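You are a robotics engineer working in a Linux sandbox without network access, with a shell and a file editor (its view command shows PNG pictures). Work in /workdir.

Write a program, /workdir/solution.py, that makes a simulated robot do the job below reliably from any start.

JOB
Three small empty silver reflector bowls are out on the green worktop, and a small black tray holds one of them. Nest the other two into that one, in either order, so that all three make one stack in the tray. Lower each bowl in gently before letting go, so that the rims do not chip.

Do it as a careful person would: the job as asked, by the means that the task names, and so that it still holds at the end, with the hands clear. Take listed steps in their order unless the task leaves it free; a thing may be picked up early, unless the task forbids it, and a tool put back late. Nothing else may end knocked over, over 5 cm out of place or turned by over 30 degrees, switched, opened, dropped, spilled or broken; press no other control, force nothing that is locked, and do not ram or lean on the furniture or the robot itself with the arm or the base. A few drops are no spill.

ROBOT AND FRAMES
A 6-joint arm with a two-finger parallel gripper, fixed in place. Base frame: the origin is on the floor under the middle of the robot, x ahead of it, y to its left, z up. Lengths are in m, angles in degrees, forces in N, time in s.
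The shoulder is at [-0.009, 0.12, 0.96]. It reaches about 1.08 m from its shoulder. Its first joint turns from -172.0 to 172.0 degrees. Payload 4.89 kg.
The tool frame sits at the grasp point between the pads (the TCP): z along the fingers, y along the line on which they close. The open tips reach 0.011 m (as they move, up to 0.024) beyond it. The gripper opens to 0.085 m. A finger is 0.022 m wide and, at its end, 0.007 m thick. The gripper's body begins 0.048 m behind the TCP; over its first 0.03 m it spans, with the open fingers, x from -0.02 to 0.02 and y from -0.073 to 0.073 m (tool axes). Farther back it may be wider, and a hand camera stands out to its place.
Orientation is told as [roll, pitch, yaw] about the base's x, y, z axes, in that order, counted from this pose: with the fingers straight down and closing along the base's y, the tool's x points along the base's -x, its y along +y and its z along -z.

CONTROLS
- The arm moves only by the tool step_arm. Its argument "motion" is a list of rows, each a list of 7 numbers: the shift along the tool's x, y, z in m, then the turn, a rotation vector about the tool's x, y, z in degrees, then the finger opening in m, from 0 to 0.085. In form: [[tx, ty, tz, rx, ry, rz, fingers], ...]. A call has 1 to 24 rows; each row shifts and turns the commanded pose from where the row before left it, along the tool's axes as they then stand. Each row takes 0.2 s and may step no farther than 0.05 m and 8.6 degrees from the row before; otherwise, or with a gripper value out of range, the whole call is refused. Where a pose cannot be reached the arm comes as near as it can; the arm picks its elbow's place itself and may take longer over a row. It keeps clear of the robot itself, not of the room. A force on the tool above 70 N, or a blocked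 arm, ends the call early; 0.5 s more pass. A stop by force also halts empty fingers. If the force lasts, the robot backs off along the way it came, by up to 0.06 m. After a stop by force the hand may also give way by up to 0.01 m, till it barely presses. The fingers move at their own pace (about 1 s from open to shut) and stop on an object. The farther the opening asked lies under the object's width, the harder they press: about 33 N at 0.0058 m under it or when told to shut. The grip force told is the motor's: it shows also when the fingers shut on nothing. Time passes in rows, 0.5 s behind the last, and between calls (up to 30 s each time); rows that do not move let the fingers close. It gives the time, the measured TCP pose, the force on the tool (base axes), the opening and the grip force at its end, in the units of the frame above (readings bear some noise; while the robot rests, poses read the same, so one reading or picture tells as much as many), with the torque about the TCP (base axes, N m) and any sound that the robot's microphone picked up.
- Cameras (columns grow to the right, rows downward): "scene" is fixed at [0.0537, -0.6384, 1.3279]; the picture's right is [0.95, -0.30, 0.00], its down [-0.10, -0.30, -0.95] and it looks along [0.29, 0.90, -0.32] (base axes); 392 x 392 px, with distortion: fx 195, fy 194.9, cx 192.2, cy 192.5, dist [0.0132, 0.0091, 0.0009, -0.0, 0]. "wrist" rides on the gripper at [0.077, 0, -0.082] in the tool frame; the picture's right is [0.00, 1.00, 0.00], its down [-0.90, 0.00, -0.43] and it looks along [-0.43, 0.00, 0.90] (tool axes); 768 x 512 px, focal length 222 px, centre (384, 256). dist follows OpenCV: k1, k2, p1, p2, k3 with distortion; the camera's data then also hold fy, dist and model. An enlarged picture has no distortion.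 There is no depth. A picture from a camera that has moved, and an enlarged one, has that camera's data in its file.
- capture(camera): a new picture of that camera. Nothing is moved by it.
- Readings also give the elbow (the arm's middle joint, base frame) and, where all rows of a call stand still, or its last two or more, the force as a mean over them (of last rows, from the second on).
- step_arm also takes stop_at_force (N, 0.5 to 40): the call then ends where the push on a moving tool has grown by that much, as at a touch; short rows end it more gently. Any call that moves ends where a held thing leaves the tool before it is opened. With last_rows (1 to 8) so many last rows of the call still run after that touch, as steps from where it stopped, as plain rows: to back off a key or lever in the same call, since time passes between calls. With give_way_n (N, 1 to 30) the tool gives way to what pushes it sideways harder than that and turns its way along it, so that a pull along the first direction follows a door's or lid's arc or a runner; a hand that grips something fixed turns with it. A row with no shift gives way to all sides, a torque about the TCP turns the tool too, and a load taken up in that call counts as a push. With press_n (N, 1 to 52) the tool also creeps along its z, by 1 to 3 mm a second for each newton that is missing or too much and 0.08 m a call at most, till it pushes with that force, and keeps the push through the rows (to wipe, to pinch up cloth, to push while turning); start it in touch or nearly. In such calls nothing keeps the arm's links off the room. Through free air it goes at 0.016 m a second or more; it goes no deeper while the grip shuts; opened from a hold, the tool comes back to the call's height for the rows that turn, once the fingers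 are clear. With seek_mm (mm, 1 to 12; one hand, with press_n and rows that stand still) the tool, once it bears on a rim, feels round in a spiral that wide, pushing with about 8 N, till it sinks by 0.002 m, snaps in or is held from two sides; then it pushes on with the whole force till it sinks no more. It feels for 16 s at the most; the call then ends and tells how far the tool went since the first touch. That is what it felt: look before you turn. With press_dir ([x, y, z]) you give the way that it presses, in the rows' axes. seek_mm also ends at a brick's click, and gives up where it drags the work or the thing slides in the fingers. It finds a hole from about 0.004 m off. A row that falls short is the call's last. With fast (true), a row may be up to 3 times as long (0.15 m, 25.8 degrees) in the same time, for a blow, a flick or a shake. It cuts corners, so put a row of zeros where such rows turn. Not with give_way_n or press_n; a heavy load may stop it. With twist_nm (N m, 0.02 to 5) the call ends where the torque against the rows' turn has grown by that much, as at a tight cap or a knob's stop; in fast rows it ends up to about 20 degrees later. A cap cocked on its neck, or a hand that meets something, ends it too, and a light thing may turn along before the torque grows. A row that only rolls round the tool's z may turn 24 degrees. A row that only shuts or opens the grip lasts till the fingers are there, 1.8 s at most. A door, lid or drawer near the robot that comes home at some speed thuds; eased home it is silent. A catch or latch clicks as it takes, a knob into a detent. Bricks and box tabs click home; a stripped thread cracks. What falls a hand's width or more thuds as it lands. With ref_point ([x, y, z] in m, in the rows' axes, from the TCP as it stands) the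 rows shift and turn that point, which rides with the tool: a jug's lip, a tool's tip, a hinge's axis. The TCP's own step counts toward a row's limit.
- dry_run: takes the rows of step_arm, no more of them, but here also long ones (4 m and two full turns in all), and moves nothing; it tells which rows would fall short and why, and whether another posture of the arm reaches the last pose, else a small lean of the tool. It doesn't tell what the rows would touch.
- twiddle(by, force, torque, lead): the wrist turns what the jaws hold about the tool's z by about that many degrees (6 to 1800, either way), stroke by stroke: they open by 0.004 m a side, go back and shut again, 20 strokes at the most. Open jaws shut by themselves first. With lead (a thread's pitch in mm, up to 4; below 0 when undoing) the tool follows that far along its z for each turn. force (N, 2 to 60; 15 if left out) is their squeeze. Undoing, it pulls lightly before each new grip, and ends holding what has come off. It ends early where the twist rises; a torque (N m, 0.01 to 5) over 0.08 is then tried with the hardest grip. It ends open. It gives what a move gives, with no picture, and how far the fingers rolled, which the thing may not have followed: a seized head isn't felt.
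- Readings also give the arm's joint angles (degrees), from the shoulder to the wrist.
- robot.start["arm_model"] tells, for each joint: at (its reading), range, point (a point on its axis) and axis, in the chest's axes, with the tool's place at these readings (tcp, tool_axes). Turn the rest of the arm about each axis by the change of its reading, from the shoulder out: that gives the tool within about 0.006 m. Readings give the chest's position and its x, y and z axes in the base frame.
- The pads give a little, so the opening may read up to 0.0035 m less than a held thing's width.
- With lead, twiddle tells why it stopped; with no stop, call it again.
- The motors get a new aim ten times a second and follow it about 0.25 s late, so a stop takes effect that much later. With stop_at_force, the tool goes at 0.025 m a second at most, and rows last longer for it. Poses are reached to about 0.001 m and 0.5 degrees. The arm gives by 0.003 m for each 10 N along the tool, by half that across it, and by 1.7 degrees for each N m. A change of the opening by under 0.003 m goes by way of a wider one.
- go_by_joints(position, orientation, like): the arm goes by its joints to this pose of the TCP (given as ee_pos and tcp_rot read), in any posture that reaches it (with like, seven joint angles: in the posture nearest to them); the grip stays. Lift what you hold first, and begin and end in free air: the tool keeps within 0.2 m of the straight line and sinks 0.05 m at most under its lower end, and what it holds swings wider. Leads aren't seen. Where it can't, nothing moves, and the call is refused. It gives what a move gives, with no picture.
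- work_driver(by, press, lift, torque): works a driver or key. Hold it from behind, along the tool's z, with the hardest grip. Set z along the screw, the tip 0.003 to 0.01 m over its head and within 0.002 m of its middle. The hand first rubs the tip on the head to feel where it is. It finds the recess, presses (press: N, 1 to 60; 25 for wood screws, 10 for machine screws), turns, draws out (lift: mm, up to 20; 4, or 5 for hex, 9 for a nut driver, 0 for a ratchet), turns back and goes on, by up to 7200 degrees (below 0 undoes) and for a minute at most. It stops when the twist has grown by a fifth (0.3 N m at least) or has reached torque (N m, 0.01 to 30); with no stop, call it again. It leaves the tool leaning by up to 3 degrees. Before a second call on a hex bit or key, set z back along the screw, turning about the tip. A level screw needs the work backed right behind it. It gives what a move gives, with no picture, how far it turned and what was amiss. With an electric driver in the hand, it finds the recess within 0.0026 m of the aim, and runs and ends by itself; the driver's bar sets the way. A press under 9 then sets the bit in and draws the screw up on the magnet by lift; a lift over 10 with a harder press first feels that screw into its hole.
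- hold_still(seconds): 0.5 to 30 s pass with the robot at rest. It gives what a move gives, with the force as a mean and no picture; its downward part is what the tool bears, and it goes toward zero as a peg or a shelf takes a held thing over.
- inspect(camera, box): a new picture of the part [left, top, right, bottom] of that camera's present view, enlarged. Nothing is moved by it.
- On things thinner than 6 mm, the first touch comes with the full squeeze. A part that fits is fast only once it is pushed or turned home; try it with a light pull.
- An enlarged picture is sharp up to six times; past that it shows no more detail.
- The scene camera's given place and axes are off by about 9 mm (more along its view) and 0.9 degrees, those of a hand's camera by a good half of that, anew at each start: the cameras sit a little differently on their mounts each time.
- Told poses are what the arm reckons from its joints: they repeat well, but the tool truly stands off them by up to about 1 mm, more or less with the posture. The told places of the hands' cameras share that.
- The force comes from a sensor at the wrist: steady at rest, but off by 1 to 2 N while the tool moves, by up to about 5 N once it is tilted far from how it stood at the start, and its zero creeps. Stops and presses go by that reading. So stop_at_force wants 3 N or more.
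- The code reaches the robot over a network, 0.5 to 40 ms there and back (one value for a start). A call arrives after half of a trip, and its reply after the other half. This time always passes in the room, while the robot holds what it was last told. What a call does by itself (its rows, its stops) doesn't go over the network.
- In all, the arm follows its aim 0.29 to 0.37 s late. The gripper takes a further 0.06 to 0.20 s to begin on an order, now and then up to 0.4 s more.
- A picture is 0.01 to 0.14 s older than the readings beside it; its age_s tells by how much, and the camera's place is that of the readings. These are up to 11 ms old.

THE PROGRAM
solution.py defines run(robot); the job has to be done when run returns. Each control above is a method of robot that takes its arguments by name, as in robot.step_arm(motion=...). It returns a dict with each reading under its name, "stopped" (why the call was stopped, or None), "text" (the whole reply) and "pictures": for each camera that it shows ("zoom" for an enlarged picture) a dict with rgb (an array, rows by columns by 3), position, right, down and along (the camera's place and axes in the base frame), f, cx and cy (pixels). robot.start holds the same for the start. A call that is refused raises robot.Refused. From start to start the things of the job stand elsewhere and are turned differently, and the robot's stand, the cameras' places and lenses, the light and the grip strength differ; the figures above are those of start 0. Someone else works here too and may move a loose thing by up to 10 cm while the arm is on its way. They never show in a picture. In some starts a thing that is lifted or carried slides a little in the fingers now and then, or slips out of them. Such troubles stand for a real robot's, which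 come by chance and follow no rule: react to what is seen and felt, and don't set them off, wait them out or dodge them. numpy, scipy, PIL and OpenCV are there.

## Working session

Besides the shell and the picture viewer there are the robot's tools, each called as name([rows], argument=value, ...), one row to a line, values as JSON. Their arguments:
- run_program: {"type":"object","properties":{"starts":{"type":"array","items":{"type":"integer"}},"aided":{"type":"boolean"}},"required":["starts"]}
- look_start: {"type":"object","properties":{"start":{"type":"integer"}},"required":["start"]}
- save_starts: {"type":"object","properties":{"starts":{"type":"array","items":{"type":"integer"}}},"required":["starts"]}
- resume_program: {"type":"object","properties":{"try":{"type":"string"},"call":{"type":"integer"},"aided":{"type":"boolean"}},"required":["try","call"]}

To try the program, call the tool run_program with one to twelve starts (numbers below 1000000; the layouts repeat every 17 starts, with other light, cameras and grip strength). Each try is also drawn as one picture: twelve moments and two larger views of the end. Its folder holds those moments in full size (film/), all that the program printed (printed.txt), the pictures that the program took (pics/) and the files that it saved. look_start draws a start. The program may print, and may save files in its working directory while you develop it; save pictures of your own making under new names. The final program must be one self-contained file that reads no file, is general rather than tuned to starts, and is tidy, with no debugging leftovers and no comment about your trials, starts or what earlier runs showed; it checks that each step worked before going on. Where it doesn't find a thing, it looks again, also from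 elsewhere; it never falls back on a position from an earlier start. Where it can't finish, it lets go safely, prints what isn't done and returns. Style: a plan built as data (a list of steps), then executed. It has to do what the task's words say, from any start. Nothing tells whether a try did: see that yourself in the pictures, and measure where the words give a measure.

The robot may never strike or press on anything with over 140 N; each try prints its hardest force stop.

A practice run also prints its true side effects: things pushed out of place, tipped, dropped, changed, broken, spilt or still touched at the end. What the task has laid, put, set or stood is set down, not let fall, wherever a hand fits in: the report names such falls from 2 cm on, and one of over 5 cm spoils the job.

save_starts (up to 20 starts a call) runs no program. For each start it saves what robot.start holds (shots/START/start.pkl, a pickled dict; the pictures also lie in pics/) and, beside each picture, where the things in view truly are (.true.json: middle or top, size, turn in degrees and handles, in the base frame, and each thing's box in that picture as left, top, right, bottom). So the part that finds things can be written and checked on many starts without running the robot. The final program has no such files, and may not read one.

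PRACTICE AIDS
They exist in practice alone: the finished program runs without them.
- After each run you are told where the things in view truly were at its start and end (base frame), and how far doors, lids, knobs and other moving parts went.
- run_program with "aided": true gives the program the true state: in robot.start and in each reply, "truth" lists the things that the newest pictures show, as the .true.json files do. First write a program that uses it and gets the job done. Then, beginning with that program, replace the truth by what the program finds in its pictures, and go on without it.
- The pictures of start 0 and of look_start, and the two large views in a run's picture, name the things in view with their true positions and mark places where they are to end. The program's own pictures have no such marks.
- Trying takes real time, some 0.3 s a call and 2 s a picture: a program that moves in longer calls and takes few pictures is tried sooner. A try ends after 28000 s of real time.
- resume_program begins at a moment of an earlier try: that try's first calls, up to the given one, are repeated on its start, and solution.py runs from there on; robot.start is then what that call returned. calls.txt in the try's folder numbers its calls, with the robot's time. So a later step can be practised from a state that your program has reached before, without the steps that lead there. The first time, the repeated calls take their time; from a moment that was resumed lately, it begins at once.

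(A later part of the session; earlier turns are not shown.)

```bash
cd /workdir && cat dev/main.py
```

```text
"""Nest two reflector bowls into the one that stands in the black tray.

The hand camera finds each bowl by its flat, round rim. A bowl is gripped across the rim with
the very fingertips, so that they stay above the rim of the bowl that takes it, and it is lowered
until the wrist feels it sit. Every step checks its own result; after a setback the hand is
emptied safely and the plan is taken up again from a fresh look at the tray.
"""
from collections import namedtuple
from itertools import product

import cv2
import numpy as np
from scipy.optimize import least_squares
from scipy.spatial.transform import Rotation

UP = np.array([0.0, 0.0, 1.0])
FINGERS_DOWN = np.diag([-1.0, 1.0, -1.0])

BOWLS = 3
BOWL_HEIGHT = 0.026
RIM_OUTER = 0.02285
RIM_INNER = 0.02025
NEST_PITCH = 0.0069                 # how much higher a nested bowl's rim lies
TRAY_FLOOR = 0.004
USUAL_BENCH = 0.75                  # aims the first looks, until the worktop is measured
CLUTTER_HEIGHT = 0.055              # allowed for other things that lie on the worktop
CLEARANCE = 0.008                   # under a carried bowl's foot

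GAP_OPEN = 0.062
GAP_RELEASE = 0.056
GAP_GRIP = 0.040
GAP_HOLDING = (0.0413, 0.049)
FINGERTIP = 0.0215                  # beyond the TCP, with a rim between the pads
HOLD = np.array([0.0, 0.0, FINGERTIP - 0.0045])
HAND_OUTLINE = np.array(
    [[x, side * (GAP_OPEN / 2 + y), FINGERTIP] for x in (-0.015, -0.005, 0.005, 0.015)
     for y in (0.0, 0.007, 0.014) for side in (-1, 1)]
    + [[x, y, -0.04] for x in (-0.02, 0.02) for y in (-0.07, 0.0, 0.07)]
    + [[0.1, 0.0, -0.07], [0.045, 0.0, -0.11], [-0.045, 0.0, -0.11]])

UPRIGHT = 7.0                       # degrees of tilt that still count as standing
TOUCH = 3.0                         # N
MAX_SETBACKS = 12

Rim = namedtuple("Rim", "centre axis in_tray")
Step = namedtuple("Step", "goal action skip_from")


class Setback(Exception):
    """A step did not have the result that it should have."""


# ---------------------------------------------------------------- geometry

def unit(vector):
    return vector / np.linalg.norm(vector, axis=-1, keepdims=True)


def turn(rotvec):
    return cv2.Rodrigues(np.asarray(rotvec, float))[0]


def spin(degrees):
    return turn(np.radians(degrees) * UP)


def wrap(degrees):
    return (degrees + 180) % 360 - 180


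def angle_between(a, b):
    return np.degrees(np.arccos(np.clip(unit(a) @ unit(b), -1, 1)))


def azimuth(vector):
    return np.degrees(np.arctan2(vector[..., 1], vector[..., 0]))


def apart(a, b):
    """The distance of two points as seen from above."""
    return np.linalg.norm((a - b)[..., :2], axis=-1)


def at_height(point, height):
    return np.array([point[0], point[1], height])


def frame_of(axis):
    """The shortest turn that takes the vertical to this axis."""
    side = np.cross(UP, axis)
    size = np.linalg.norm(side)
    return turn(side / size * np.arctan2(size, axis[2])) if size > 1e-9 else np.eye(3)


def hand_rotation(yaw, lean=0.0, roll=0.0):
    """The tool's axes; with a positive lean the fingers point along the yaw, away from the camera."""
    return Rotation.from_euler("xyz", [roll, -lean, yaw], degrees=True).as_matrix() @ FINGERS_DOWN


def yaw_of(rot):
    return azimuth((frame_of(-rot[:, 2]).T @ rot @ FINGERS_DOWN)[:, 0])


def circle(count):
    angles = np.linspace(0, 2 * np.pi, count, endpoint=False)
    return np.stack([np.cos(angles), np.sin(angles), np.zeros(count)], -1)


def square_grid(half_width, cell):
    steps = np.arange(-int(half_width / cell), int(half_width / cell) + 1) * cell
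    x, y = np.meshgrid(steps, steps)
    return np.stack([x, y, np.zeros_like(x)], -1)


RIM_POINTS = np.concatenate([circle(100) * RIM_OUTER, circle(100) * RIM_INNER])
TILTED_AXES = [np.sin(tilt) * side + np.cos(tilt) * UP
               for tilt, count in zip(np.radians([14, 28, 43, 58, 72]), (8, 14, 20, 28, 28)) for side in circle(count)]


# ---------------------------------------------------------------- pictures

class View:
    """A picture of the hand camera; mount is the shift and turn of the camera from its told place."""

    def __init__(self, picture, mount):
        self.picture = picture
        self.rgb = picture["rgb"]
        self.f = picture["f"]
        self.middle = np.array([picture["cx"], picture["cy"]]) - 0.5
        self.size = np.array(self.rgb.shape[1::-1])
        told = np.array([picture["right"], picture["down"], picture["along"]]).T
        self.pos = picture["position"] + told @ mount[:3]
        self.axes = told @ turn(mount[3:])

    def project(self, points):
        local = (points - self.pos) @ self.axes
        return self.middle + self.f * local[..., :2] / np.maximum(local[..., 2:], 1e-3)

    def pixel_size(self, point):
        return max((point - self.pos) @ self.axes[:, 2], 1e-3) / self.f

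    def shows(self, points):
        pixels = self.project(points)
        return ((pixels > 2) & (pixels < self.size - 3)).all(-1)

    def sample(self, image, pixels):
        x, y = (np.atleast_2d(np.float32(np.clip(pixels[..., k], -1, self.size[k]))) for k in (0, 1))
        values = cv2.remap(np.float32(image), x, y, cv2.INTER_LINEAR, borderMode=cv2.BORDER_REPLICATE)
        return values.reshape(pixels.shape[:-1] + image.shape[2:])

    def lookup(self, mask, points):
        """The mask's value where each point appears, and 0 outside the picture."""
        return self.sample(mask, self.project(points)) * self.shows(points)


class Colours:
    """What a picture's pixels show, by their colour."""

    def __init__(self, view):
        self.view = view
        image = cv2.GaussianBlur(np.float32(view.rgb), (0, 0), 1.0) + 4
        red, green, blue = cv2.split(image)
        low, high = image.min(2), image.max(2)
        worktop = (green > 1.12 * red) & (green > blue) & (green < 1.6 * blue) & (2 * green > 1.14 * (red + blue))
        level = np.median(green[worktop] if worktop.any() else green)
        patch = np.ones((7, 7), np.uint8)
        self.worktop = cv2.morphologyEx(np.uint8(worktop), cv2.MORPH_CLOSE, patch)
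        self.silver = (low > 1.25 * level) & (high - low < 0.2 * high)
        self.black = ~worktop & (high < 1.1 * level)
        self.clutter = cv2.morphologyEx(np.uint8(~worktop & (high - low > 0.45 * level)), cv2.MORPH_OPEN, patch)

    def silver_spots(self, middle, half_width):
        """Bowl-sized silver patches on worktop or tray, in the level plane through middle; the nearest first."""
        cell = 0.003
        grid = middle + square_grid(half_width, cell)

        def share(mask, within):
            return cv2.GaussianBlur(self.view.lookup(mask, grid), (0, 0), within / cell)

        contrast = share(self.silver, 0.011) - share(self.silver, 0.035)
        peaks = (contrast == cv2.dilate(contrast, np.ones((15, 15)))) & (contrast > 0.25)
        grounded = share(self.worktop | self.black, 0.035) > 0.35
        return sorted(grid[peaks & grounded], key=lambda spot: apart(spot, middle))

    def tray_around(self, centre):
        """Whether the black tray, not the worktop, surrounds this rim."""
        ring = centre + circle(60) * (RIM_OUTER + 0.005) - 0.006 * UP
        return np.mean(self.view.lookup(self.black, ring) - self.view.lookup(self.worktop, ring)) > 0.2


def ring_kernels(scale, cell):
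    """Filters that answer to edges which run round a rim of this relative size."""
    grid = square_grid(RIM_OUTER * scale + 3 * cell, cell)
    radius, angle = np.linalg.norm(grid, axis=-1), np.radians(azimuth(grid))
    weight = sum(share * np.exp(-0.5 * ((radius - edge * scale) / (0.6 * cell)) ** 2)
                 for edge, share in ((RIM_OUTER, 1.0), (RIM_INNER, 0.6)))
    return [np.float32(weight / weight.sum() * wave(2 * angle)) for wave in (np.cos, np.sin)]


def match_rings(view, guess, axes, slack, depth_slack):
    """For each axis the best match of a rim near the guess, as (score, centre, axis), the best first."""
    cell = 0.0006
    spread = depth_slack / np.linalg.norm(guess - view.pos)
    scales = np.exp(np.linspace(-spread, spread, 2 * int(spread / 0.015) + 3))
    kernels = [ring_kernels(scale, cell) for scale in scales]
    tones = np.sqrt(np.float32(view.rgb) / 255 + 0.02)
    tones = cv2.GaussianBlur(tones, (0, 0), max(0.6, 0.5 * cell / view.pixel_size(guess)))
    offsets = square_grid(RIM_OUTER * scales[-1] + slack + 4 * cell, cell)
    allowed = np.linalg.norm(offsets, axis=-1) <= slack
    matches = []
    for axis in axes:
        grid = guess + offsets @ frame_of(axis).T
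        flat = view.sample(tones, view.project(grid))
        gx, gy = (cv2.Sobel(flat, cv2.CV_32F, *order) / 8 for order in ((1, 0), (0, 1)))
        power = (gx * gx + gy * gy).sum(2) + 0.02 ** 2
        fields = (gx * gx - gy * gy).sum(2) / power, 2 * (gx * gy).sum(2) / power
        scores = np.array([sum(cv2.filter2D(field, -1, kernel) for field, kernel in zip(fields, pair))[allowed]
                           for pair in kernels])
        size, place = np.unravel_index(scores.argmax(), scores.shape)
        matches.append((scores[size, place], view.pos + (grid[allowed][place] - view.pos) / scales[size], axis))
    return sorted(matches, key=lambda match: -match[0])


def trace_edges(view, centre, axis, reach):
    """Seeks a rim's two edges across their expected outline; gives their pixels, normals and weights."""
    outline = RIM_POINTS @ frame_of(axis).T
    expected = view.project(centre + outline)
    along = unit(view.project(centre + outline + 0.01 * np.cross(axis, outline)) - expected)
    across = along[:, ::-1] * [1, -1]
    span = max(reach / view.pixel_size(centre), 1.5)
    steps = np.arange(-np.ceil(2 * span) - 2, np.ceil(2 * span) + 2.5) / 2
    image = cv2.GaussianBlur(np.float32(view.rgb), (0, 0), 0.8)
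    profile = sum(view.sample(image, (expected + side * along)[:, None] + steps[:, None] * across[:, None])
                  for side in (-1.5, 0, 1.5)) / 3
    slope = np.linalg.norm(profile[:, 2:] - profile[:, :-2], axis=2)
    peak = (slope[:, 1:-1] >= slope[:, 2:]) & (slope[:, 1:-1] > slope[:, :-2])
    merit = peak * np.sqrt(slope[:, 1:-1]) * np.exp(-0.5 * (steps[2:-2] / span) ** 2)
    best = merit.argmax(1) + 1
    before, top, after = (slope[np.arange(len(best)), best + k] for k in (-1, 0, 1))
    shift = steps[best + 1] + 0.25 * (before - after) / np.minimum(before - 2 * top + after, -1e-6)
    weight = np.clip((top - 4) / 12, 0, 1) * (merit.max(1) > 0) * view.shows(centre + outline)
    return expected + np.clip(shift, -span, span)[:, None] * across, across, weight


def fit_rim(view, centre, axis):
    """Draws a rim onto the picture's edges; gives (score, centre, axis)."""
    for reach in (0.0012, 0.0007, 0.0005):
        found, across, weight = trace_edges(view, centre, axis, reach)
        frame, pixel = frame_of(axis), view.pixel_size(centre)

        def pose(change):
            return centre + change[:3], frame @ unit(np.r_[change[3:] / RIM_OUTER, 1])

        def misses_mm(change):
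            new_centre, new_axis = pose(change)
            off = view.project(new_centre + RIM_POINTS @ frame_of(new_axis).T) - found
            return 1000 * np.r_[weight * (off * across).sum(1) * pixel, 0.02 * change]

        fit = least_squares(misses_mm, np.zeros(5), loss="cauchy", f_scale=250 * reach, x_scale=0.001, max_nfev=20)
        centre, axis = pose(fit.x)
    on_outline = np.abs(fit.fun[:len(weight)]) < 1000 * weight * max(0.0003, 0.6 * pixel)
    return (np.mean(weight * on_outline) + match_rings(view, centre, [axis], 0.001, 0.0)[0][0]) / 2, centre, axis


def find_rim(view, guess, axis, slack, depth_slack, any_tilt=False, least=0.52):
    """The (centre, axis) of a rim near the guess, or None. Other tilts are tried if this axis fits poorly."""
    fits = [(0.0, guess, axis)]
    for axes in [[axis], TILTED_AXES] if any_tilt else [[axis]]:
        facing = [one for one in axes if angle_between(one, view.pos - guess) < 80]
        fits += [fit_rim(view, *match[1:]) for match in match_rings(view, guess, facing, slack, depth_slack)[:5]]
        score, centre, best_axis = max(fits, key=lambda fit: fit[0])
        if score > 0.72:
            break
    return (centre, best_axis) if score > least else None


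def fit_mount(sightings):
    """The camera mount under which the (view, centre, axis) of one level rim agree; its centre; their scatter."""

    def poses(mount):
        corrected = [View(view.picture, mount) for view, _, _ in sightings]
        centres = [new.pos + new.axes @ old.axes.T @ (centre - old.pos) for new, (old, centre, _) in zip(corrected, sightings)]
        axes = [new.axes @ old.axes.T @ axis for new, (old, _, axis) in zip(corrected, sightings)]
        return np.array(centres), np.array(axes)

    def misses(mount):
        centres, axes = poses(mount)
        return np.r_[(centres - centres.mean(0)).ravel() / 0.0003, axes[:, :2].ravel() / 0.003, mount / 0.01]

    mount = least_squares(misses, np.zeros(6), x_scale=0.001).x
    centres = poses(mount)[0]
    return mount, centres.mean(0), np.linalg.norm(centres.std(0))


# ---------------------------------------------------------------- the robot

class Linkage:
    """The arm's kinematics, to tell beforehand which poses it can take."""

    def __init__(self, start):
        model, origin, chest = start["arm_model"], np.array(start["chest position"]), np.array(start["chest axes"])
        real = np.linalg.norm(model["axis"], axis=1) > 0.5
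        self.points = origin + np.array(model["point"])[real] @ chest
        self.axes = np.array(model["axis"])[real] @ chest
        self.tcp = origin + np.array(model["tcp"]) @ chest
        self.tool = (np.array(model["tool_axes"]) @ chest).T
        low, high = (np.array(model["range"])[real] - np.array(model["at"])[real, None]).T
        self.low, self.high = np.radians(low + [5, 5, 16, 5, 5, 4]), np.radians(high - 4)

    def bearing(self, point):
        return azimuth(point - self.points[0])

    def swivel(self, pos, rot):
        """How far the hand is turned from facing straight outward."""
        return wrap(yaw_of(rot) - self.bearing(pos))

    def forward(self, angles):
        rot, shift, points, axes = np.eye(3), np.zeros(3), [], []
        for point, axis, angle in zip(self.points, self.axes, angles):
            points.append(rot @ point + shift)
            axes.append(rot @ axis)
            joint = turn(axis * angle)
            shift, rot = shift + rot @ (point - joint @ point), rot @ joint
        return rot @ self.tcp + shift, rot @ self.tool, np.array(points), np.array(axes)

    def joints_for(self, pos, rot):
        """Where the joints stand with the tool in this pose, or None if it is out of reach."""
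        angles = np.zeros(len(self.axes))
        angles[0] = np.radians(self.bearing(pos) - self.bearing(self.tcp))
        angles[-1] = np.radians(self.swivel(self.tcp, self.tool) - self.swivel(pos, rot))
        for _ in range(40):
            angles = np.clip(angles, self.low, self.high)
< truncated lines 334-495 >
...aside) @ [radius, 0, 0], hand_rotation(middle + aside, 10)

    def look_closely(self, point, wanted):
        """The wanted rim at or near the point, seen from right above it, or None."""
        for _ in range(3):
            self.face(at_height(point, self.worktop + BOWL_HEIGHT), 0.125)
            rim = next(filter(wanted, self.rims_near(point, 0.16, any_tilt=True)), None)
            if rim is None or apart(rim.centre, point) < 0.03:
                return rim
            point = rim.centre
        return None

    def find(self, wanted, places):
        """Looks for a wanted rim at these places first, then all over the worktop."""
        while places:
            rim = self.look_closely(places.pop(0), wanted)
            if rim:
                return rim
        for any_tilt, pose in product((False, True), self.viewpoints()):
            self.go(*pose)
            rims = list(self.rims_near(self.arm.pos, 0.36, any_tilt))
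            self.last_seen += [rim.centre for rim in rims if not (rim.in_tray or wanted(rim))
                               and all(apart(rim.centre, known) > 0.035 for known in self.last_seen)]
            for far in filter(wanted, rims):
                rim = self.look_closely(far.centre, wanted)
                if rim:
                    return rim
        raise Setback("it is nowhere to be seen")

    def level_of(self, rim):
        """Which bowl of a well nested stack this rim belongs to, counted from the tray; 0 if none."""
        below = (rim.centre[2] - self.worktop - TRAY_FLOOR - BOWL_HEIGHT) / NEST_PITCH
        sits = rim.in_tray and angle_between(rim.axis, UP) < UPRIGHT and abs(below - round(below)) < 0.42
        return int(round(below)) + 1 if sits and -0.5 < below < BOWLS - 0.5 else 0

    def find_tray(self):
        self.stack = self.find(lambda rim: rim.in_tray, [self.stack.centre] if self.stack else [])

    def calibrate(self):
        """Sights the tray's bowl from several sides, which tells how the camera really sits on the hand."""
        sightings = []
        for distance, swivel, lean, roll in ((0.16, 0, 10, 0), (0.08, -60, 15, 0), (0.08, 0, 10, -25),
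                                             (0.08, 0, 10, 25), (0.08, 60, 15, 0)):
            self.face(self.stack.centre, distance, swivel, lean, roll)
            view = self.camera.close_up(self.stack.centre, 0.055)
            found = view and find_rim(view, self.stack.centre, UP, 0.03, 0.035)
            if not found:
                raise Setback("the tray's bowl is not where it was")
            sightings.append((view, *found))
        mount, centre, scatter = fit_mount(sightings)
        if scatter > 0.0012:
            raise Setback("the sightings do not agree")
        self.camera.mount = mount
        self.worktop = centre[2] - BOWL_HEIGHT - TRAY_FLOOR
        self.stack, self.level = Rim(centre, UP, True), 1

    def count_stack(self):
        """Tells from the top rim's height how many bowls are nested. A bowl that lies askew is fetched anew."""
        place = self.stack.centre
        top = self.find(lambda rim: rim.in_tray or apart(rim.centre, place) < 0.03, [place])
        if self.level_of(top):
            self.stack, self.level = top, self.level_of(top)
        else:
            self.last_seen.append(top.centre)
            self.level = min(self.level, BOWLS - 1)

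    def find_loose(self):
        self.last_seen.sort(key=lambda place: apart(place, self.stack.centre))
        self.bowl = self.find(lambda rim: not self.level_of(rim), self.last_seen)

    # ---- fetching

    def grasp_rotation(self):
        """The way to set the hand on the bowl that is least crowded and least slanted, and in reach."""
        centre, axis, _ = self.bowl
        upright = angle_between(axis, UP) < UPRIGHT
        if upright:
            ways = product(self.bearing(centre) + np.arange(-90, 91, 15), (0, 8, 15, 22, 29, 35))
        else:
            ways = product(azimuth(axis) + np.array([0, 180, 12, -12, 168, 192]), range(-42, 43, 7))
        options = []
        for yaw, lean in ways:
            rot = hand_rotation(yaw, lean)
            if angle_between(rot @ (self.camera.place - HOLD), axis) < 76:
                askew = wrap(yaw - self.bearing(centre)) / 90 if upright else rot[:, 1] @ axis * 5
                outline = centre + (HAND_OUTLINE - HOLD) @ rot.T
                options.append((12 * self.crowding(outline) + abs(askew) + angle_between(-rot[:, 2], axis) / 25, rot))
        for _, rot in sorted(options, key=lambda option: option[0]):
            stack_rot = spin(self.bearing(self.stack.centre) - yaw_of(rot)) @ rot
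            needed = [(centre - rot @ HOLD, rot), (centre - rot @ HOLD + 0.05 * UP, rot)]
            needed += [(self.vantage(stack_rot) - stack_rot @ HOLD, stack_rot)] if upright else []
            if all(self.can_take(*pose) for pose in needed):
                return rot
        raise Setback("no grasp on the bowl is in reach")

    def offset_to_bowl(self, slack):
        """Sights the bowl again; gives its offset from the place between the pads."""
        rim = self.camera.sight(self.bowl.centre, self.bowl.axis, slack, slack)
        if rim is None:
            raise Setback("the bowl is no longer there")
        self.bowl = rim
        return rim.centre - self.arm.pos - self.arm.rot @ HOLD

    def straddle(self):
        """Brings the open fingertips down on either side of the rim."""
        rot = self.grasp_rotation()
        above = self.bowl.centre - rot @ HOLD + 0.035 * UP
        if angle_between(rot[:, 1], self.arm.rot[:, 1]) > 45:
            self.go(above + 0.04 * UP, rot)
        self.go(above, rot, step=0.03)
        offset = self.offset_to_bowl(slack=0.01)
        if np.linalg.norm(offset[:2]) > 0.003:
            self.arm.shift(at_height(offset, 0))
            offset = self.offset_to_bowl(slack=0.01)
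        for _ in range(3):
            if not self.arm.shift(offset, step=0.005, touch=TOUCH + 1):
                raise Setback("a finger met something")
            offset = self.offset_to_bowl(slack=0.005)
            if np.linalg.norm(offset[:2]) < 0.002 and abs(offset[2]) < 0.001:
                return
        raise Setback("the fingers do not come to stand at the rim")

    def grip(self):
        self.arm.set_gap(GAP_GRIP)
        self.held = HOLD, self.arm.rot.T @ self.bowl.axis
        self.check_hold()

    def held_pose(self):
        return self.arm.pos + self.arm.rot @ self.held[0], self.arm.rot @ self.held[1]

    def check_hold(self):
        """Makes sure that the bowl is still in the hand, and measures how it lies there."""
        pose = self.held_pose()
        rim = self.arm.holding and (self.camera.sight(*pose) or self.camera.sight(*pose, any_tilt=True, least=0.4))
        if not rim:
            raise Setback("the bowl is not in the hand")
        self.held = self.arm.rot.T @ (rim.centre - self.arm.pos), self.arm.rot.T @ rim.axis

    def check_fit_to_nest(self):
        """Makes sure that the bowl is held so that it can sit down before the fingertips meet the rim below."""
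        self.check_hold()
        centre, axis = self.held
        too_deep = FINGERTIP - centre[2] > NEST_PITCH * -axis[2] + 0.0015
        if too_deep or abs(centre[0]) > 0.007 or angle_between(axis, -UP) > 38:
            raise Setback("the bowl lies badly in the fingers")

    def rise_for(self, goal):
        """Lifts the held bowl as far as it takes to pass over what lies on its way to the goal."""
        start = self.held_pose()[0]
        way = np.linspace(start, goal, 60)[:, None] + 0.015 * circle(8)
        way[..., 2] = self.worktop
        cluttered = self.surroundings.view.lookup(self.surroundings.clutter, way).sum() > 3
        foot = (self.worktop + CLUTTER_HEIGHT if cluttered else self.stack.centre[2]) + CLEARANCE
        if not self.arm.shift(max(foot + BOWL_HEIGHT - start[2], 0.0) * UP, step=0.012):
            raise Setback("the bowl did not come up")

    def lift(self):
        self.rise_for(self.stack.centre)
        self.check_fit_to_nest()

    # ---- nesting

    def levelled(self, yaw):
        """The hand's rotation at this yaw in which the held bowl stands upright."""
        rot = frame_of(self.held_pose()[1]).T @ self.arm.rot
        return spin(yaw - yaw_of(rot)) @ rot

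    def bring(self, centre, rot, step, touch=None):
        """Moves the held rim's centre to this point, allowing for the arm's small standing error."""
        return self.arm.move(centre - rot @ self.held[0] + self.arm.aim_pos - self.arm.pos, rot, step, touch)

    def vantage(self, rot):
        """A place for the held rim just past the stack, where it does not hide the stack from the camera."""
        return self.stack.centre + (BOWL_HEIGHT + CLEARANCE) * UP - 0.028 * unit(at_height(rot[:, 0], 0))

    def carry(self):
        """Takes the bowl over the tray and sights the stack from there."""
        for _ in range(3):
            rots = [self.levelled(self.bearing(self.stack.centre) + swivel) for swivel in (0, 25, -25, 50, -50)]
            _, rot = self.first_possible((self.vantage(rot) - rot @ self.held[0], rot) for rot in rots)
            height = max(self.held_pose()[0][2], self.vantage(rot)[2])
            for place in (self.stack.centre, self.vantage(rot)):
                if not self.bring(at_height(place, height), rot, step=0.02):
                    raise Setback("the bowl did not get there")
            self.check_fit_to_nest()
            expected = self.stack.centre
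            top = self.camera.sight(expected) or next(filter(self.level_of, self.rims_near(expected, 0.13, False)), None)
            if not top or self.level_of(top) != self.level:
                raise Setback("the stack is not as it was")
            self.stack = top
            if apart(top.centre, expected) < 0.012:
                return
        raise Setback("the tray does not stay in its place")

    def lower(self):
        """Centres the bowl over the stack and lets it down, at last very slowly, until the wrist feels it sit."""
        yaw = yaw_of(self.arm.aim_rot)
        for height, step, touch in ((BOWL_HEIGHT + CLEARANCE, 0.015, None), (NEST_PITCH + 0.007, 0.004, TOUCH)):
            if not self.bring(self.stack.centre + height * UP, self.levelled(yaw), step, touch):
                raise Setback("the bowl was stopped above the stack")
            self.check_fit_to_nest()
        touched = not self.bring(self.stack.centre + (NEST_PITCH - 0.005) * UP, self.levelled(yaw), 0.0005, TOUCH)
        self.check_hold()
        miss = self.held_pose()[0] - self.stack.centre - NEST_PITCH * UP
        if not touched or np.linalg.norm(miss[:2]) > 0.005 or abs(miss[2]) > 0.004:
            raise Setback("the bowl does not sit in the stack")

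    def let_go(self):
        self.arm.set_gap(GAP_RELEASE)
        self.bowl = self.held = None
        self.arm.shift(0.05 * UP)
        self.arm.gap = GAP_OPEN

    def check_nested(self):
        before = self.level
        self.count_stack()
        if self.level <= before:
            raise Setback("the stack has not grown")

    # ---- clearing off

    def put_down(self):
        """Stands the held bowl upright on a bare spot of the worktop nearby."""
        self.rise_for(self.arm.pos)
        self.surroundings = self.camera.overview()
        below = at_height(self.held_pose()[0], self.worktop + BOWL_HEIGHT)
        room = np.concatenate([circle(12) * radius for radius in (0.01, 0.03, 0.055)]) - BOWL_HEIGHT * UP
        options = []
        for spot, swivel in product((below + square_grid(0.151, 0.03)).reshape(-1, 3), range(-160, 161, 20)):
            rot = self.levelled(self.bearing(spot) + swivel)
            pos = spot - rot @ self.held[0]
            crowding = self.crowding(spot + room) + self.crowding(pos + HAND_OUTLINE @ rot.T)
            effort = 5 * apart(spot, below) + 5 * apart(spot, self.arm.linkage.points[0]) + abs(swivel) / 180
            options.append((20 * crowding + effort, pos, rot))
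        pos, rot = self.first_possible(option[1:] for option in sorted(options, key=lambda option: option[0]))
        self.rise_for(pos)
        self.go(pos + (self.held_pose()[0][2] - below[2]) * UP, rot, step=0.02)
        self.check_hold()
        if self.bring(at_height(self.held_pose()[0], below[2] + 0.006), rot, 0.005, TOUCH):
            self.arm.shift(-0.012 * UP, 0.0006, TOUCH)

    def empty_hand(self):
        """Sets down what the hand holds, opens it and takes it up out of the way."""
        try:
            if self.arm.holding:
                self.put_down()
        except Setback:
            if self.arm.holding:
                self.arm.shift((self.worktop + 0.015 - self.held_pose()[0][2]) * UP, 0.002, TOUCH)
        if self.held:
            self.last_seen.append(self.held_pose()[0])
            self.arm.set_gap(GAP_OPEN)
        elif self.bowl:
            self.last_seen.append(self.bowl.centre)
        self.bowl = self.held = None
        self.arm.shift(max(self.worktop + 0.11 - self.arm.pos[2], 0.0) * UP)

    def withdraw(self):
        back = unit(at_height(self.arm.linkage.points[0] - self.arm.pos, 0))
        self.go(at_height(self.arm.pos, self.worktop + 0.22) + 0.1 * back, self.arm.aim_rot)


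def build_plan():
    """The steps in their order. A step is passed over once skip_from bowls are known to sit in the tray."""
    plan = [Step("find the bowl in the tray", Job.find_tray, 1),
            Step("calibrate the hand camera on it", Job.calibrate, 1),
            Step("count the bowls in the tray", Job.count_stack, np.inf)]
    for number in range(2, BOWLS + 1):
        plan += [Step(f"find bowl {number}", Job.find_loose, number),
                 Step(f"set the fingers round bowl {number}", Job.straddle, number),
                 Step(f"grip bowl {number}", Job.grip, number),
                 Step(f"lift bowl {number}", Job.lift, number),
                 Step(f"carry bowl {number} to the tray", Job.carry, number),
                 Step(f"lower bowl {number} into the stack", Job.lower, number),
                 Step(f"let go of bowl {number}", Job.let_go, number),
                 Step(f"check that bowl {number} is nested", Job.check_nested, number)]
    return plan + [Step("take the hand away", Job.withdraw, np.inf)]


def execute(plan, job):
    """Runs the plan from its beginning; False at the first setback."""
    for step in plan:
        if job.level < step.skip_from:
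            try:
                step.action(job)
            except Setback as setback:
                print(f"Could not {step.goal}: {setback}.")
                return False
    return True


def run(robot):
    job, plan = Job(robot), build_plan()
    for _ in range(MAX_SETBACKS):
        if execute(plan, job):
            print(f"All {BOWLS} bowls are nested in the tray.")
            return
        job.empty_hand()
    print(f"Not done: {BOWLS - max(job.level, 1)} of the loose bowls are not nested in the tray.")
```

```bash
cd /workdir && cat dev/build.sh dev/hooks.py dev/inject.py dev/kinds.py dev/sumr.py; ls runs | tail -15
```

```text
#!/bin/bash
# usage: build.sh [extra files]  -> solution.py = main + hooks + extras
cd /workdir; cat dev/main.py dev/hooks.py "$@" > solution.py; python3 -c "import ast;ast.parse(open('solution.py').read())" && wc -l dev/main.py


# ======================= dev hooks =======================
import time as _time, pickle as _pickle, traceback as _tb
np.set_printoptions(precision=4, suppress=True, linewidth=200)
_dbg = None; _log = []; _now = [0.0]
def dbg(*a):
    global _dbg
    if _dbg is None: _dbg = open('dbg.txt', 'w')
    print('[%6.1f]' % _now[0], *a, file=_dbg, flush=True)
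class _Proxy:
    def __init__(s, r): s.r = r; s.start = r.start; s.Refused = r.Refused; s.n = 0
    def __getattr__(s, name):
        def call(**kw):
            out = getattr(s.r, name)(**kw); s.n += 1
            if 'time' in out: _now[0] = out['time']
            if name == 'step_arm':
                extra = {k: v for k, v in out.items() if k not in ('stopped','text','time','ee_pos','tcp_rot','contact_force','wrist_torque','finger_gap','grip_force','joint angles','elbow','chest position','chest axes','pictures','truth','mean force') and 'joints allow' not in k and 'stopped in' not in k}
                dbg('   #%d step %d' % (s.n, len(kw['motion'])), kw.get('stop_at_force', ''), out['ee_pos'], out['tcp_rot'], 'F', out['contact_force'], 'gap', out['finger_gap'], out['grip_force'], (out['stopped'] or '')[:70], extra or '')
            elif name in ('capture', 'inspect'):
                dbg('   #%d %s' % (s.n, name), kw.get('box', ''))
                if KEEP: _log.append(dict(n=s.n, pic=list(out['pictures'].values())[0]))
            if 'truth' in out and name != 'step_arm': dbg('      truth', [(t['name'][:3], t['centre'], t['tilt']) for t in out['truth']])
            return out
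        return call
KEEP = True
def _trace(owner, name, show):
    f = getattr(owner, name) if not isinstance(owner, dict) else owner[name]
    def g(*a, **k):
        t = _time.process_time(); out = f(*a, **k); show(a, k, out, _time.process_time() - t); return out
    if isinstance(owner, dict): owner[name] = g
    else: setattr(owner, name, g)
_trace(Camera, 'sight', lambda a, k, o, t: dbg('  sight', a[1], '->', o and (o.centre, 'tilt %.1f az %.0f' % (angle_between(o.axis, UP), azimuth(o.axis)), bool(o.in_tray)), 'cpu %.1f' % t))
_trace(globals(), 'fit_mount', lambda a, k, o, t: dbg('  mount', o[0] * 1000, o[1], 'err %.3f' % (o[2] * 1000)))
_sc = []
_trace(globals(), 'fit_rim', lambda a, k, o, t: _sc.append(round(float(o[0]), 2)))
def _fr(a, k, o, t):
    dbg('      rim', 'OK' if o else 'NO', max(_sc + [0]), _sc if len(_sc) > 1 else ''); _sc.clear()
_trace(globals(), 'find_rim', _fr)
_trace(Job, 'check_hold', lambda a, k, o, t: dbg('  HELD', ((a[0].held[0] - HOLD) * 1000).round(1), 'tilt %.1f inhand %.1f' % (angle_between(a[0].held_pose()[1], UP), angle_between(a[0].held[1], -UP))))
_trace(Job, 'grasp_rotation', lambda a, k, o, t: dbg('  GRASP swivel %.0f lean %.0f cpu %.1f' % (a[0].arm.linkage.swivel(a[0].bowl.centre, o), angle_between(-o[:, 2], UP), t)))
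_trace(Job, 'count_stack', lambda a, k, o, t: dbg('  LEVEL', a[0].level, 'rise %.1f tilt %.1f' % ((a[0].stack.centre[2] - a[0].worktop - 0.03) * 1000, angle_between(a[0].stack.axis, UP))))
_trace(Job, 'lower', lambda a, k, o, t: dbg('  SEAT', ((a[0].held_pose()[0] - a[0].stack.centre - NEST_PITCH * UP) * 1000).round(1)))
_trace(Job, 'put_down', lambda a, k, o, t: dbg('  PUTDOWN', a[0].held_pose()[0], 'cpu %.1f' % t))
_plan0, _run0 = build_plan, run
def build_plan():
    def wrapstep(step):
        def act(job):
            dbg('STEP', step.goal); _log.append(dict(mount=job.camera.mount, step=step.goal))
            try:
                INJECT(job, step)
                step.action(job)
            except Setback as e:
                dbg('SETBACK', e); raise
        return step._replace(action=act)
    return [wrapstep(s) for s in _plan0()]
def INJECT(job, step): pass
def run(robot):
    try: _run0(_Proxy(robot))
    except Exception:
        dbg(_tb.format_exc()); print('CRASH', _tb.format_exc()[-400:])
    finally:
        for e in _log:
            if 'pic' in e: e['pic'] = dict(e['pic'], rgb=cv2.imencode('.png', e['pic']['rgb'])[1])
        _pickle.dump(_log, open('log.pkl', 'wb'))

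# ======================= dev injections =======================
_st = {}
def _drop_hook(job, frac):
    robot = job.arm.robot
    def step_arm(motion, **kw):
        del robot.step_arm
        k = max(1, int(round(frac * (len(motion) - 1))))
        rows = [list(r) for r in motion[:k + 2]]
        for r in rows[k:]: r[6] = 0.06
        robot.step_arm(motion=rows)
        out = dict(robot.step_arm(motion=[[0, 0, 0, 0, 0, 0, 0.04]])); out['stopped'] = 'slipped'
        return out
    robot.step_arm = step_arm
def INJECT(job, step):
    if not _st:
        rng = np.random.default_rng(int(job.camera.first['rgb'].sum()))
        _st.update(rng=rng, kind=KINDS[rng.integers(len(KINDS))], n=int(rng.integers(2, 4)), done=False)
    rng, kind, arm = _st['rng'], _st['kind'], job.arm
    if _st['done'] or str(_st['n']) not in step.goal: return
    word = step.goal.split()[0]
    def fire(*a): _st['done'] = True; dbg('INJECT', kind, _st['n'], *a)
    a = rng.uniform(0, 360); way = spin(a)[:, 0]
    if kind == 'slip_lift' and word == 'lift':
        fire(); _drop_hook(job, rng.uniform(0.4, 1))
    if kind == 'slip_carry' and word == 'carry':
        f = rng.uniform(0.1, 0.8); fire('%.2f' % f); _drop_hook(job, f)
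    if kind == 'slip_near' and word == 'lower':
        d = rng.uniform(0.008, 0.045); fire('%.3f az %.0f' % (d, a))
        job.bring(job.stack.centre + 0.034 * UP + d * way, arm.aim_rot, 0.02)
        arm.set_gap(0.06); arm.set_gap(GAP_GRIP); raise Setback('slipped')
    if kind == 'tip' and word == 'carry':
        spot = at_height(job.bowl.centre, job.worktop + 0.034)
        spot = spot + unit(at_height(job.stack.centre - spot, 0)) * max(0, apart(job.stack.centre, spot) - 0.11) * rng.uniform(0.2, 1)
        for _ in range(200):
            a = rng.uniform(0, 360); way = spin(a)[:, 0]
            rot = frame_of(unit(way * 0.95 + UP)) @ job.levelled(job.bearing(spot) + rng.uniform(-100, 100))
            pos = spot - rot @ job.held[0]
            if job.can_take(pos, rot) and job.can_take(pos + 0.05 * UP, rot) and (pos + HAND_OUTLINE[24:] @ rot.T)[:, 2].min() > job.worktop + 0.042: break
        fire('az-bearing %.0f' % wrap(a - job.bearing(spot)))
        job.go(pos + 0.05 * UP, rot, 0.02); job.go(pos, rot, 0.02)
        arm.set_gap(0.07); arm.shift(0.06 * UP); arm.set_gap(GAP_GRIP); raise Setback('slipped')
    if kind == 'moved_bowl' and word == 'set':
        d = rng.uniform(0.01, 0.1); fire('%.3f az %.0f' % (d, a)); job.bowl = job.bowl._replace(centre=job.bowl.centre + d * way)
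    if kind == 'moved_tray' and word == 'carry':
        d = rng.uniform(0.01, 0.1)
        if apart(job.stack.centre + d * way, arm.linkage.points[0]) > apart(job.stack.centre, arm.linkage.points[0]) + 0.04: way = -way
        fire('%.3f az %.0f' % (d, azimuth(way))); job.stack = job.stack._replace(centre=job.stack.centre + d * way)
    if kind == 'slide' and word == 'grip':
        x, z, t = rng.uniform(-0.008, 0.008), rng.uniform(-0.002, 0.006), rng.uniform(-20, 20)
        fire('x %.1f z %.1f t %.0f' % (x * 1000, z * 1000, t))
        rot = arm.aim_rot @ turn([0, np.radians(t), 0])
        arm.move(arm.aim_pos + arm.aim_rot @ HOLD - rot @ (HOLD + [x, 0, -z]), rot, 0.004)
        job.bowl = job.bowl._replace(axis=rot @ arm.rot.T @ job.bowl.axis)
Job.withdraw = lambda job: None
KINDS = ['slip_lift', 'slip_carry', 'slip_carry', 'slip_near', 'slip_near', 'tip']
import sys, glob, re, numpy as np
for f in sorted(glob.glob(sys.argv[1]+'/dbg.txt')):
    t=open(f).read()
    ok=[float(x) for x in re.findall(r'rim OK (\S+)',t)]
    no=[float(x) for x in re.findall(r'rim NO (\S+)',t)]
    held=[]
    for part in t.split('STEP grip')[1:]:
        H=[[float(v) for v in m[0].split()]+[float(m[1])] for m in re.findall(r'HELD \[(.*?)\] tilt \S+ inhand (\S+)',part)]
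        if H: H=np.array(H); d=H-H[0]; held.append('%.1f/%.0f'%(np.linalg.norm(d[:,:3],axis=1).max(),np.abs(d[:,3]).max()))
    G=[[round(float(v),3) for v in m.split()[:2]] for m in re.findall(r'-> \(array\(\[(.*?)\].*\n.*STEP grip',t.replace(',',' '))]
    print(f.split('/')[1][4:], 'ok>=%.2f no<=%.2f'%(min(ok+[1]),max(no+[0])), 'cal',re.findall(r'err (\S+)',t), 'G',[a+'/'+b for a,b in re.findall(r'GRASP swivel (\S+) lean (\S+)',t)], 'slide',held,'seat',[' '.join(m.split()) for m in re.findall(r'SEAT \[(.*)\]',t)], 'L',[' '.join(m) for m in re.findall(r'LEVEL (\d) rise (\S+) tilt (\S+)',t)][1:], re.findall(r'(?:SETBACK|INJECT) (.*)',t) or '', [m[:150] for m in re.findall(r"\{.*\}",t) if 'as much as was asked' not in m and 'joints allow' not in m][:4] or '')
008_start111
008_start112
008_start113
008_start114
008_start115
009_start116
009_start117
009_start118
009_start119
009_start120
009_start121
009_start122
009_start123
009_start124
009_start125
```

```bash
cd /workdir && sed -n 330,500p dev/main.py
```

```text
        angles[-1] = np.radians(self.swivel(self.tcp, self.tool) - self.swivel(pos, rot))
        for _ in range(40):
            angles = np.clip(angles, self.low, self.high)
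            tcp, tool, points, axes = self.forward(angles)
            error = np.r_[pos - tcp, 0.3 * cv2.Rodrigues(rot @ tool.T)[0].ravel()]
            if np.linalg.norm(error) < 3e-4:
                return points
            jacobian = np.r_[np.cross(axes, tcp - points).T, 0.3 * axes.T]
            change = np.linalg.solve(jacobian.T @ jacobian + 1e-4 * np.eye(len(angles)), jacobian.T @ error)
            angles = angles + change * min(1.0, 0.4 / np.abs(change).max())
        return None


class Arm:
    """Moves in the base frame. pos and rot are measured; aim_pos and aim_rot are what the rows go on from."""

    def __init__(self, robot):
        self.robot = robot
        self.linkage = Linkage(robot.start)
        self.gap = GAP_OPEN
        self.read(robot.start)
        self.aim_pos, self.aim_rot = self.pos, self.rot

    def read(self, reply):
        self.pos = np.array(reply["ee_pos"], float)
        self.rot = Rotation.from_euler("xyz", reply["tcp_rot"], degrees=True).as_matrix() @ FINGERS_DOWN
        self.opening = reply["finger_gap"]

    @property
    def holding(self):
        return self.gap == GAP_GRIP and GAP_HOLDING[0] < self.opening < GAP_HOLDING[1]

    def way_to(self, pos, rot, step):
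        """Poses along a straight line; the hand turns the way round that keeps its last joint in range."""
        ends = [(self.aim_pos, self.aim_rot), (pos, rot)]
        bearing = self.linkage.bearing(self.aim_pos)
        yaws = [bearing + wrap(self.linkage.bearing(p) - bearing) + self.linkage.swivel(p, r) for p, r in ends]
        backs = [spin(-yaw) @ -r[:, 2] for yaw, (_, r) in zip(yaws, ends)]
        angle = abs(yaws[1] - yaws[0]) + 1.2 * angle_between(*backs)
        count = int(max(np.linalg.norm(pos - self.aim_pos) / step, angle / 8)) + 1
        return [((1 - t) * self.aim_pos + t * pos,
                 spin((1 - t) * yaws[0] + t * yaws[1]) @ frame_of(unit((1 - t) * backs[0] + t * backs[1])) @ FINGERS_DOWN)
                for t in np.arange(1, count + 1) / count]

    def move(self, pos, rot, step=0.04, touch=None):
        """Goes there by so much a row; False if a touch or anything else stopped it on the way."""
        way = self.way_to(pos, rot, step) + [(pos, rot)]        # a last row at rest, to settle
        guard = {"stop_at_force": touch} if touch else {}
        for first in range(0, len(way), 24):
            rows = []
            for next_pos, next_rot in way[first:first + 24]:
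                shift = self.aim_rot.T @ (next_pos - self.aim_pos)
                twist = Rotation.from_matrix(self.aim_rot.T @ next_rot).as_rotvec()
                rows.append(np.r_[shift, np.degrees(twist), self.gap].tolist())
                self.aim_pos, self.aim_rot = next_pos, next_rot
            reply = self.robot.step_arm(motion=rows, **guard)
            self.read(reply)
            if reply["stopped"] or np.linalg.norm(self.pos - self.aim_pos) > 0.008:
                self.aim_pos, self.aim_rot = self.pos, self.rot
                return False
        return True

    def shift(self, by, step=0.02, touch=None):
        return self.move(self.aim_pos + by, self.aim_rot, step, touch)

    def set_gap(self, gap):
        self.gap = gap
        self.read(self.robot.step_arm(motion=[[0, 0, 0, 0, 0, 0, gap]]))


class Camera:
    """The hand camera."""

    def __init__(self, robot, arm):
        self.robot, self.arm = robot, arm
        self.mount = np.zeros(6)
        self.first = robot.start["pictures"]["wrist"]
        self.place = arm.rot.T @ (self.first["position"] - arm.pos)
        self.directions = {name: arm.rot.T @ self.first[name] for name in ("right", "down", "along")}

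    def overview(self):
        return Colours(View(self.robot.capture(camera="wrist")["pictures"]["wrist"], self.mount))

    def close_up(self, point, radius):
        """An enlarged view of what lies around the point, or None if that is out of sight."""
        directions = {name: self.arm.rot @ way for name, way in self.directions.items()}
        whole = View({**self.first, **directions, "position": self.arm.pos + self.arm.rot @ self.place}, self.mount)
        if not whole.shows(point):
            return None
        pixels = whole.project(point + radius * np.concatenate([circle(12), [UP / 2, -UP / 2]]))
        box = np.r_[np.maximum(pixels.min(0), 0), np.minimum(pixels.max(0) + 1, whole.size)]
        return View(self.robot.inspect(camera="wrist", box=box.astype(int).tolist())["pictures"]["zoom"], self.mount)

    def sight(self, guess, axis=UP, slack=0.012, depth_slack=0.012, **search):
        """The rim that a close-up shows near the guess, or None."""
        view = self.close_up(guess, RIM_OUTER + slack + 0.008)
        found = view and find_rim(view, guess, axis, slack, depth_slack, **search)
        return found and Rim(*found, Colours(view).tray_around(found[0]))


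# ---------------------------------------------------------------- the job

class Job:
    """What is known of the scene, and the steps that change it."""

    def __init__(self, robot):
        self.arm = Arm(robot)
        self.camera = Camera(robot, self.arm)
        self.bearing = self.arm.linkage.bearing
        self.worktop = USUAL_BENCH      # its height
        self.level = 0                  # bowls that sit in the tray; 0 until the first one is measured
        self.stack = None               # the top rim of these
        self.last_seen = []             # where loose bowls were noticed
        self.bowl = None                # the rim of the bowl that is being fetched
        self.surroundings = None        # the latest overview
        self.held = None                # that bowl's (centre, axis) in the tool frame, once it is gripped

    # ---- moving

    def can_take(self, pos, rot):
        """Whether the arm reaches this pose with its hand and wrist off the worktop."""
        if (pos + HAND_OUTLINE @ rot.T)[:, 2].min() < self.worktop + 0.002:
            return False
        joints = self.arm.linkage.joints_for(pos, rot)
        return joints is not None and joints[-3:, 2].min() > self.worktop + 0.11

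    def first_possible(self, poses):
        pose = next((pose for pose in poses if self.can_take(*pose)), None)
        if pose is None:
            raise Setback("the place is out of reach")
        return pose

    def go(self, pos, rot, step=0.04):
        if not self.arm.move(pos, rot, step):
            raise Setback("the arm was stopped on its way")

    def face(self, point, distance, swivel=0, lean=0, roll=0):
        """Points the fingers at the point from this distance, leaning farther outward if the reach asks for it."""
        rots = [hand_rotation(self.bearing(point) + swivel * (1 - more / 60), lean + more, roll) for more in range(0, 45, 8)]
        self.go(*self.first_possible((point - distance * rot[:, 2], rot) for rot in rots))

    def crowding(self, points):
        """The share of these points that are low and not seen to lie over bare worktop."""
        low = points[:, 2] < self.worktop + CLUTTER_HEIGHT
        return np.mean(low * (1 - self.surroundings.view.lookup(self.surroundings.worktop, points)))

    # ---- finding

    def rims_near(self, point, half_width, any_tilt):
        """Takes an overview and yields the rims in it, the nearest to the point first."""
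        self.surroundings = self.camera.overview()
        for spot in self.surroundings.silver_spots(at_height(point, self.worktop + BOWL_HEIGHT), half_width):
            rim = self.camera.sight(spot, slack=0.018, depth_slack=0.03 if self.level else 0.06, any_tilt=any_tilt)
            if rim:
                yield rim

    def viewpoints(self):
        """Poses for looking over the part of the worktop that the first picture shows within reach."""
        first = Colours(View(self.camera.first, self.camera.mount))
        base = self.arm.linkage.points[0]
        around = at_height(base, self.worktop) + square_grid(1.0, 0.02)
        green = around[(first.view.lookup(first.worktop, around) > 0.5) & (apart(around, base) < 1.0)]
        middle = self.bearing(green.mean(0) if len(green) else self.camera.first["position"])
        for aside, radius in ((-15, 0.74), (15, 0.74), (0, 0.84), (-28, 0.8), (28, 0.8), (0, 0.62), (-40, 0.7), (40, 0.7)):
            yield at_height(base, self.worktop + 0.27) + spin(middle + aside) @ [radius, 0, 0], hand_rotation(middle + aside, 10)

    def look_closely(self, point, wanted):
        """The wanted rim at or near the point, seen from right above it, or None."""
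        for _ in range(3):
            self.face(at_height(point, self.worktop + BOWL_HEIGHT), 0.125)
            rim = next(filter(wanted, self.rims_near(point, 0.16, any_tilt=True)), None)
```

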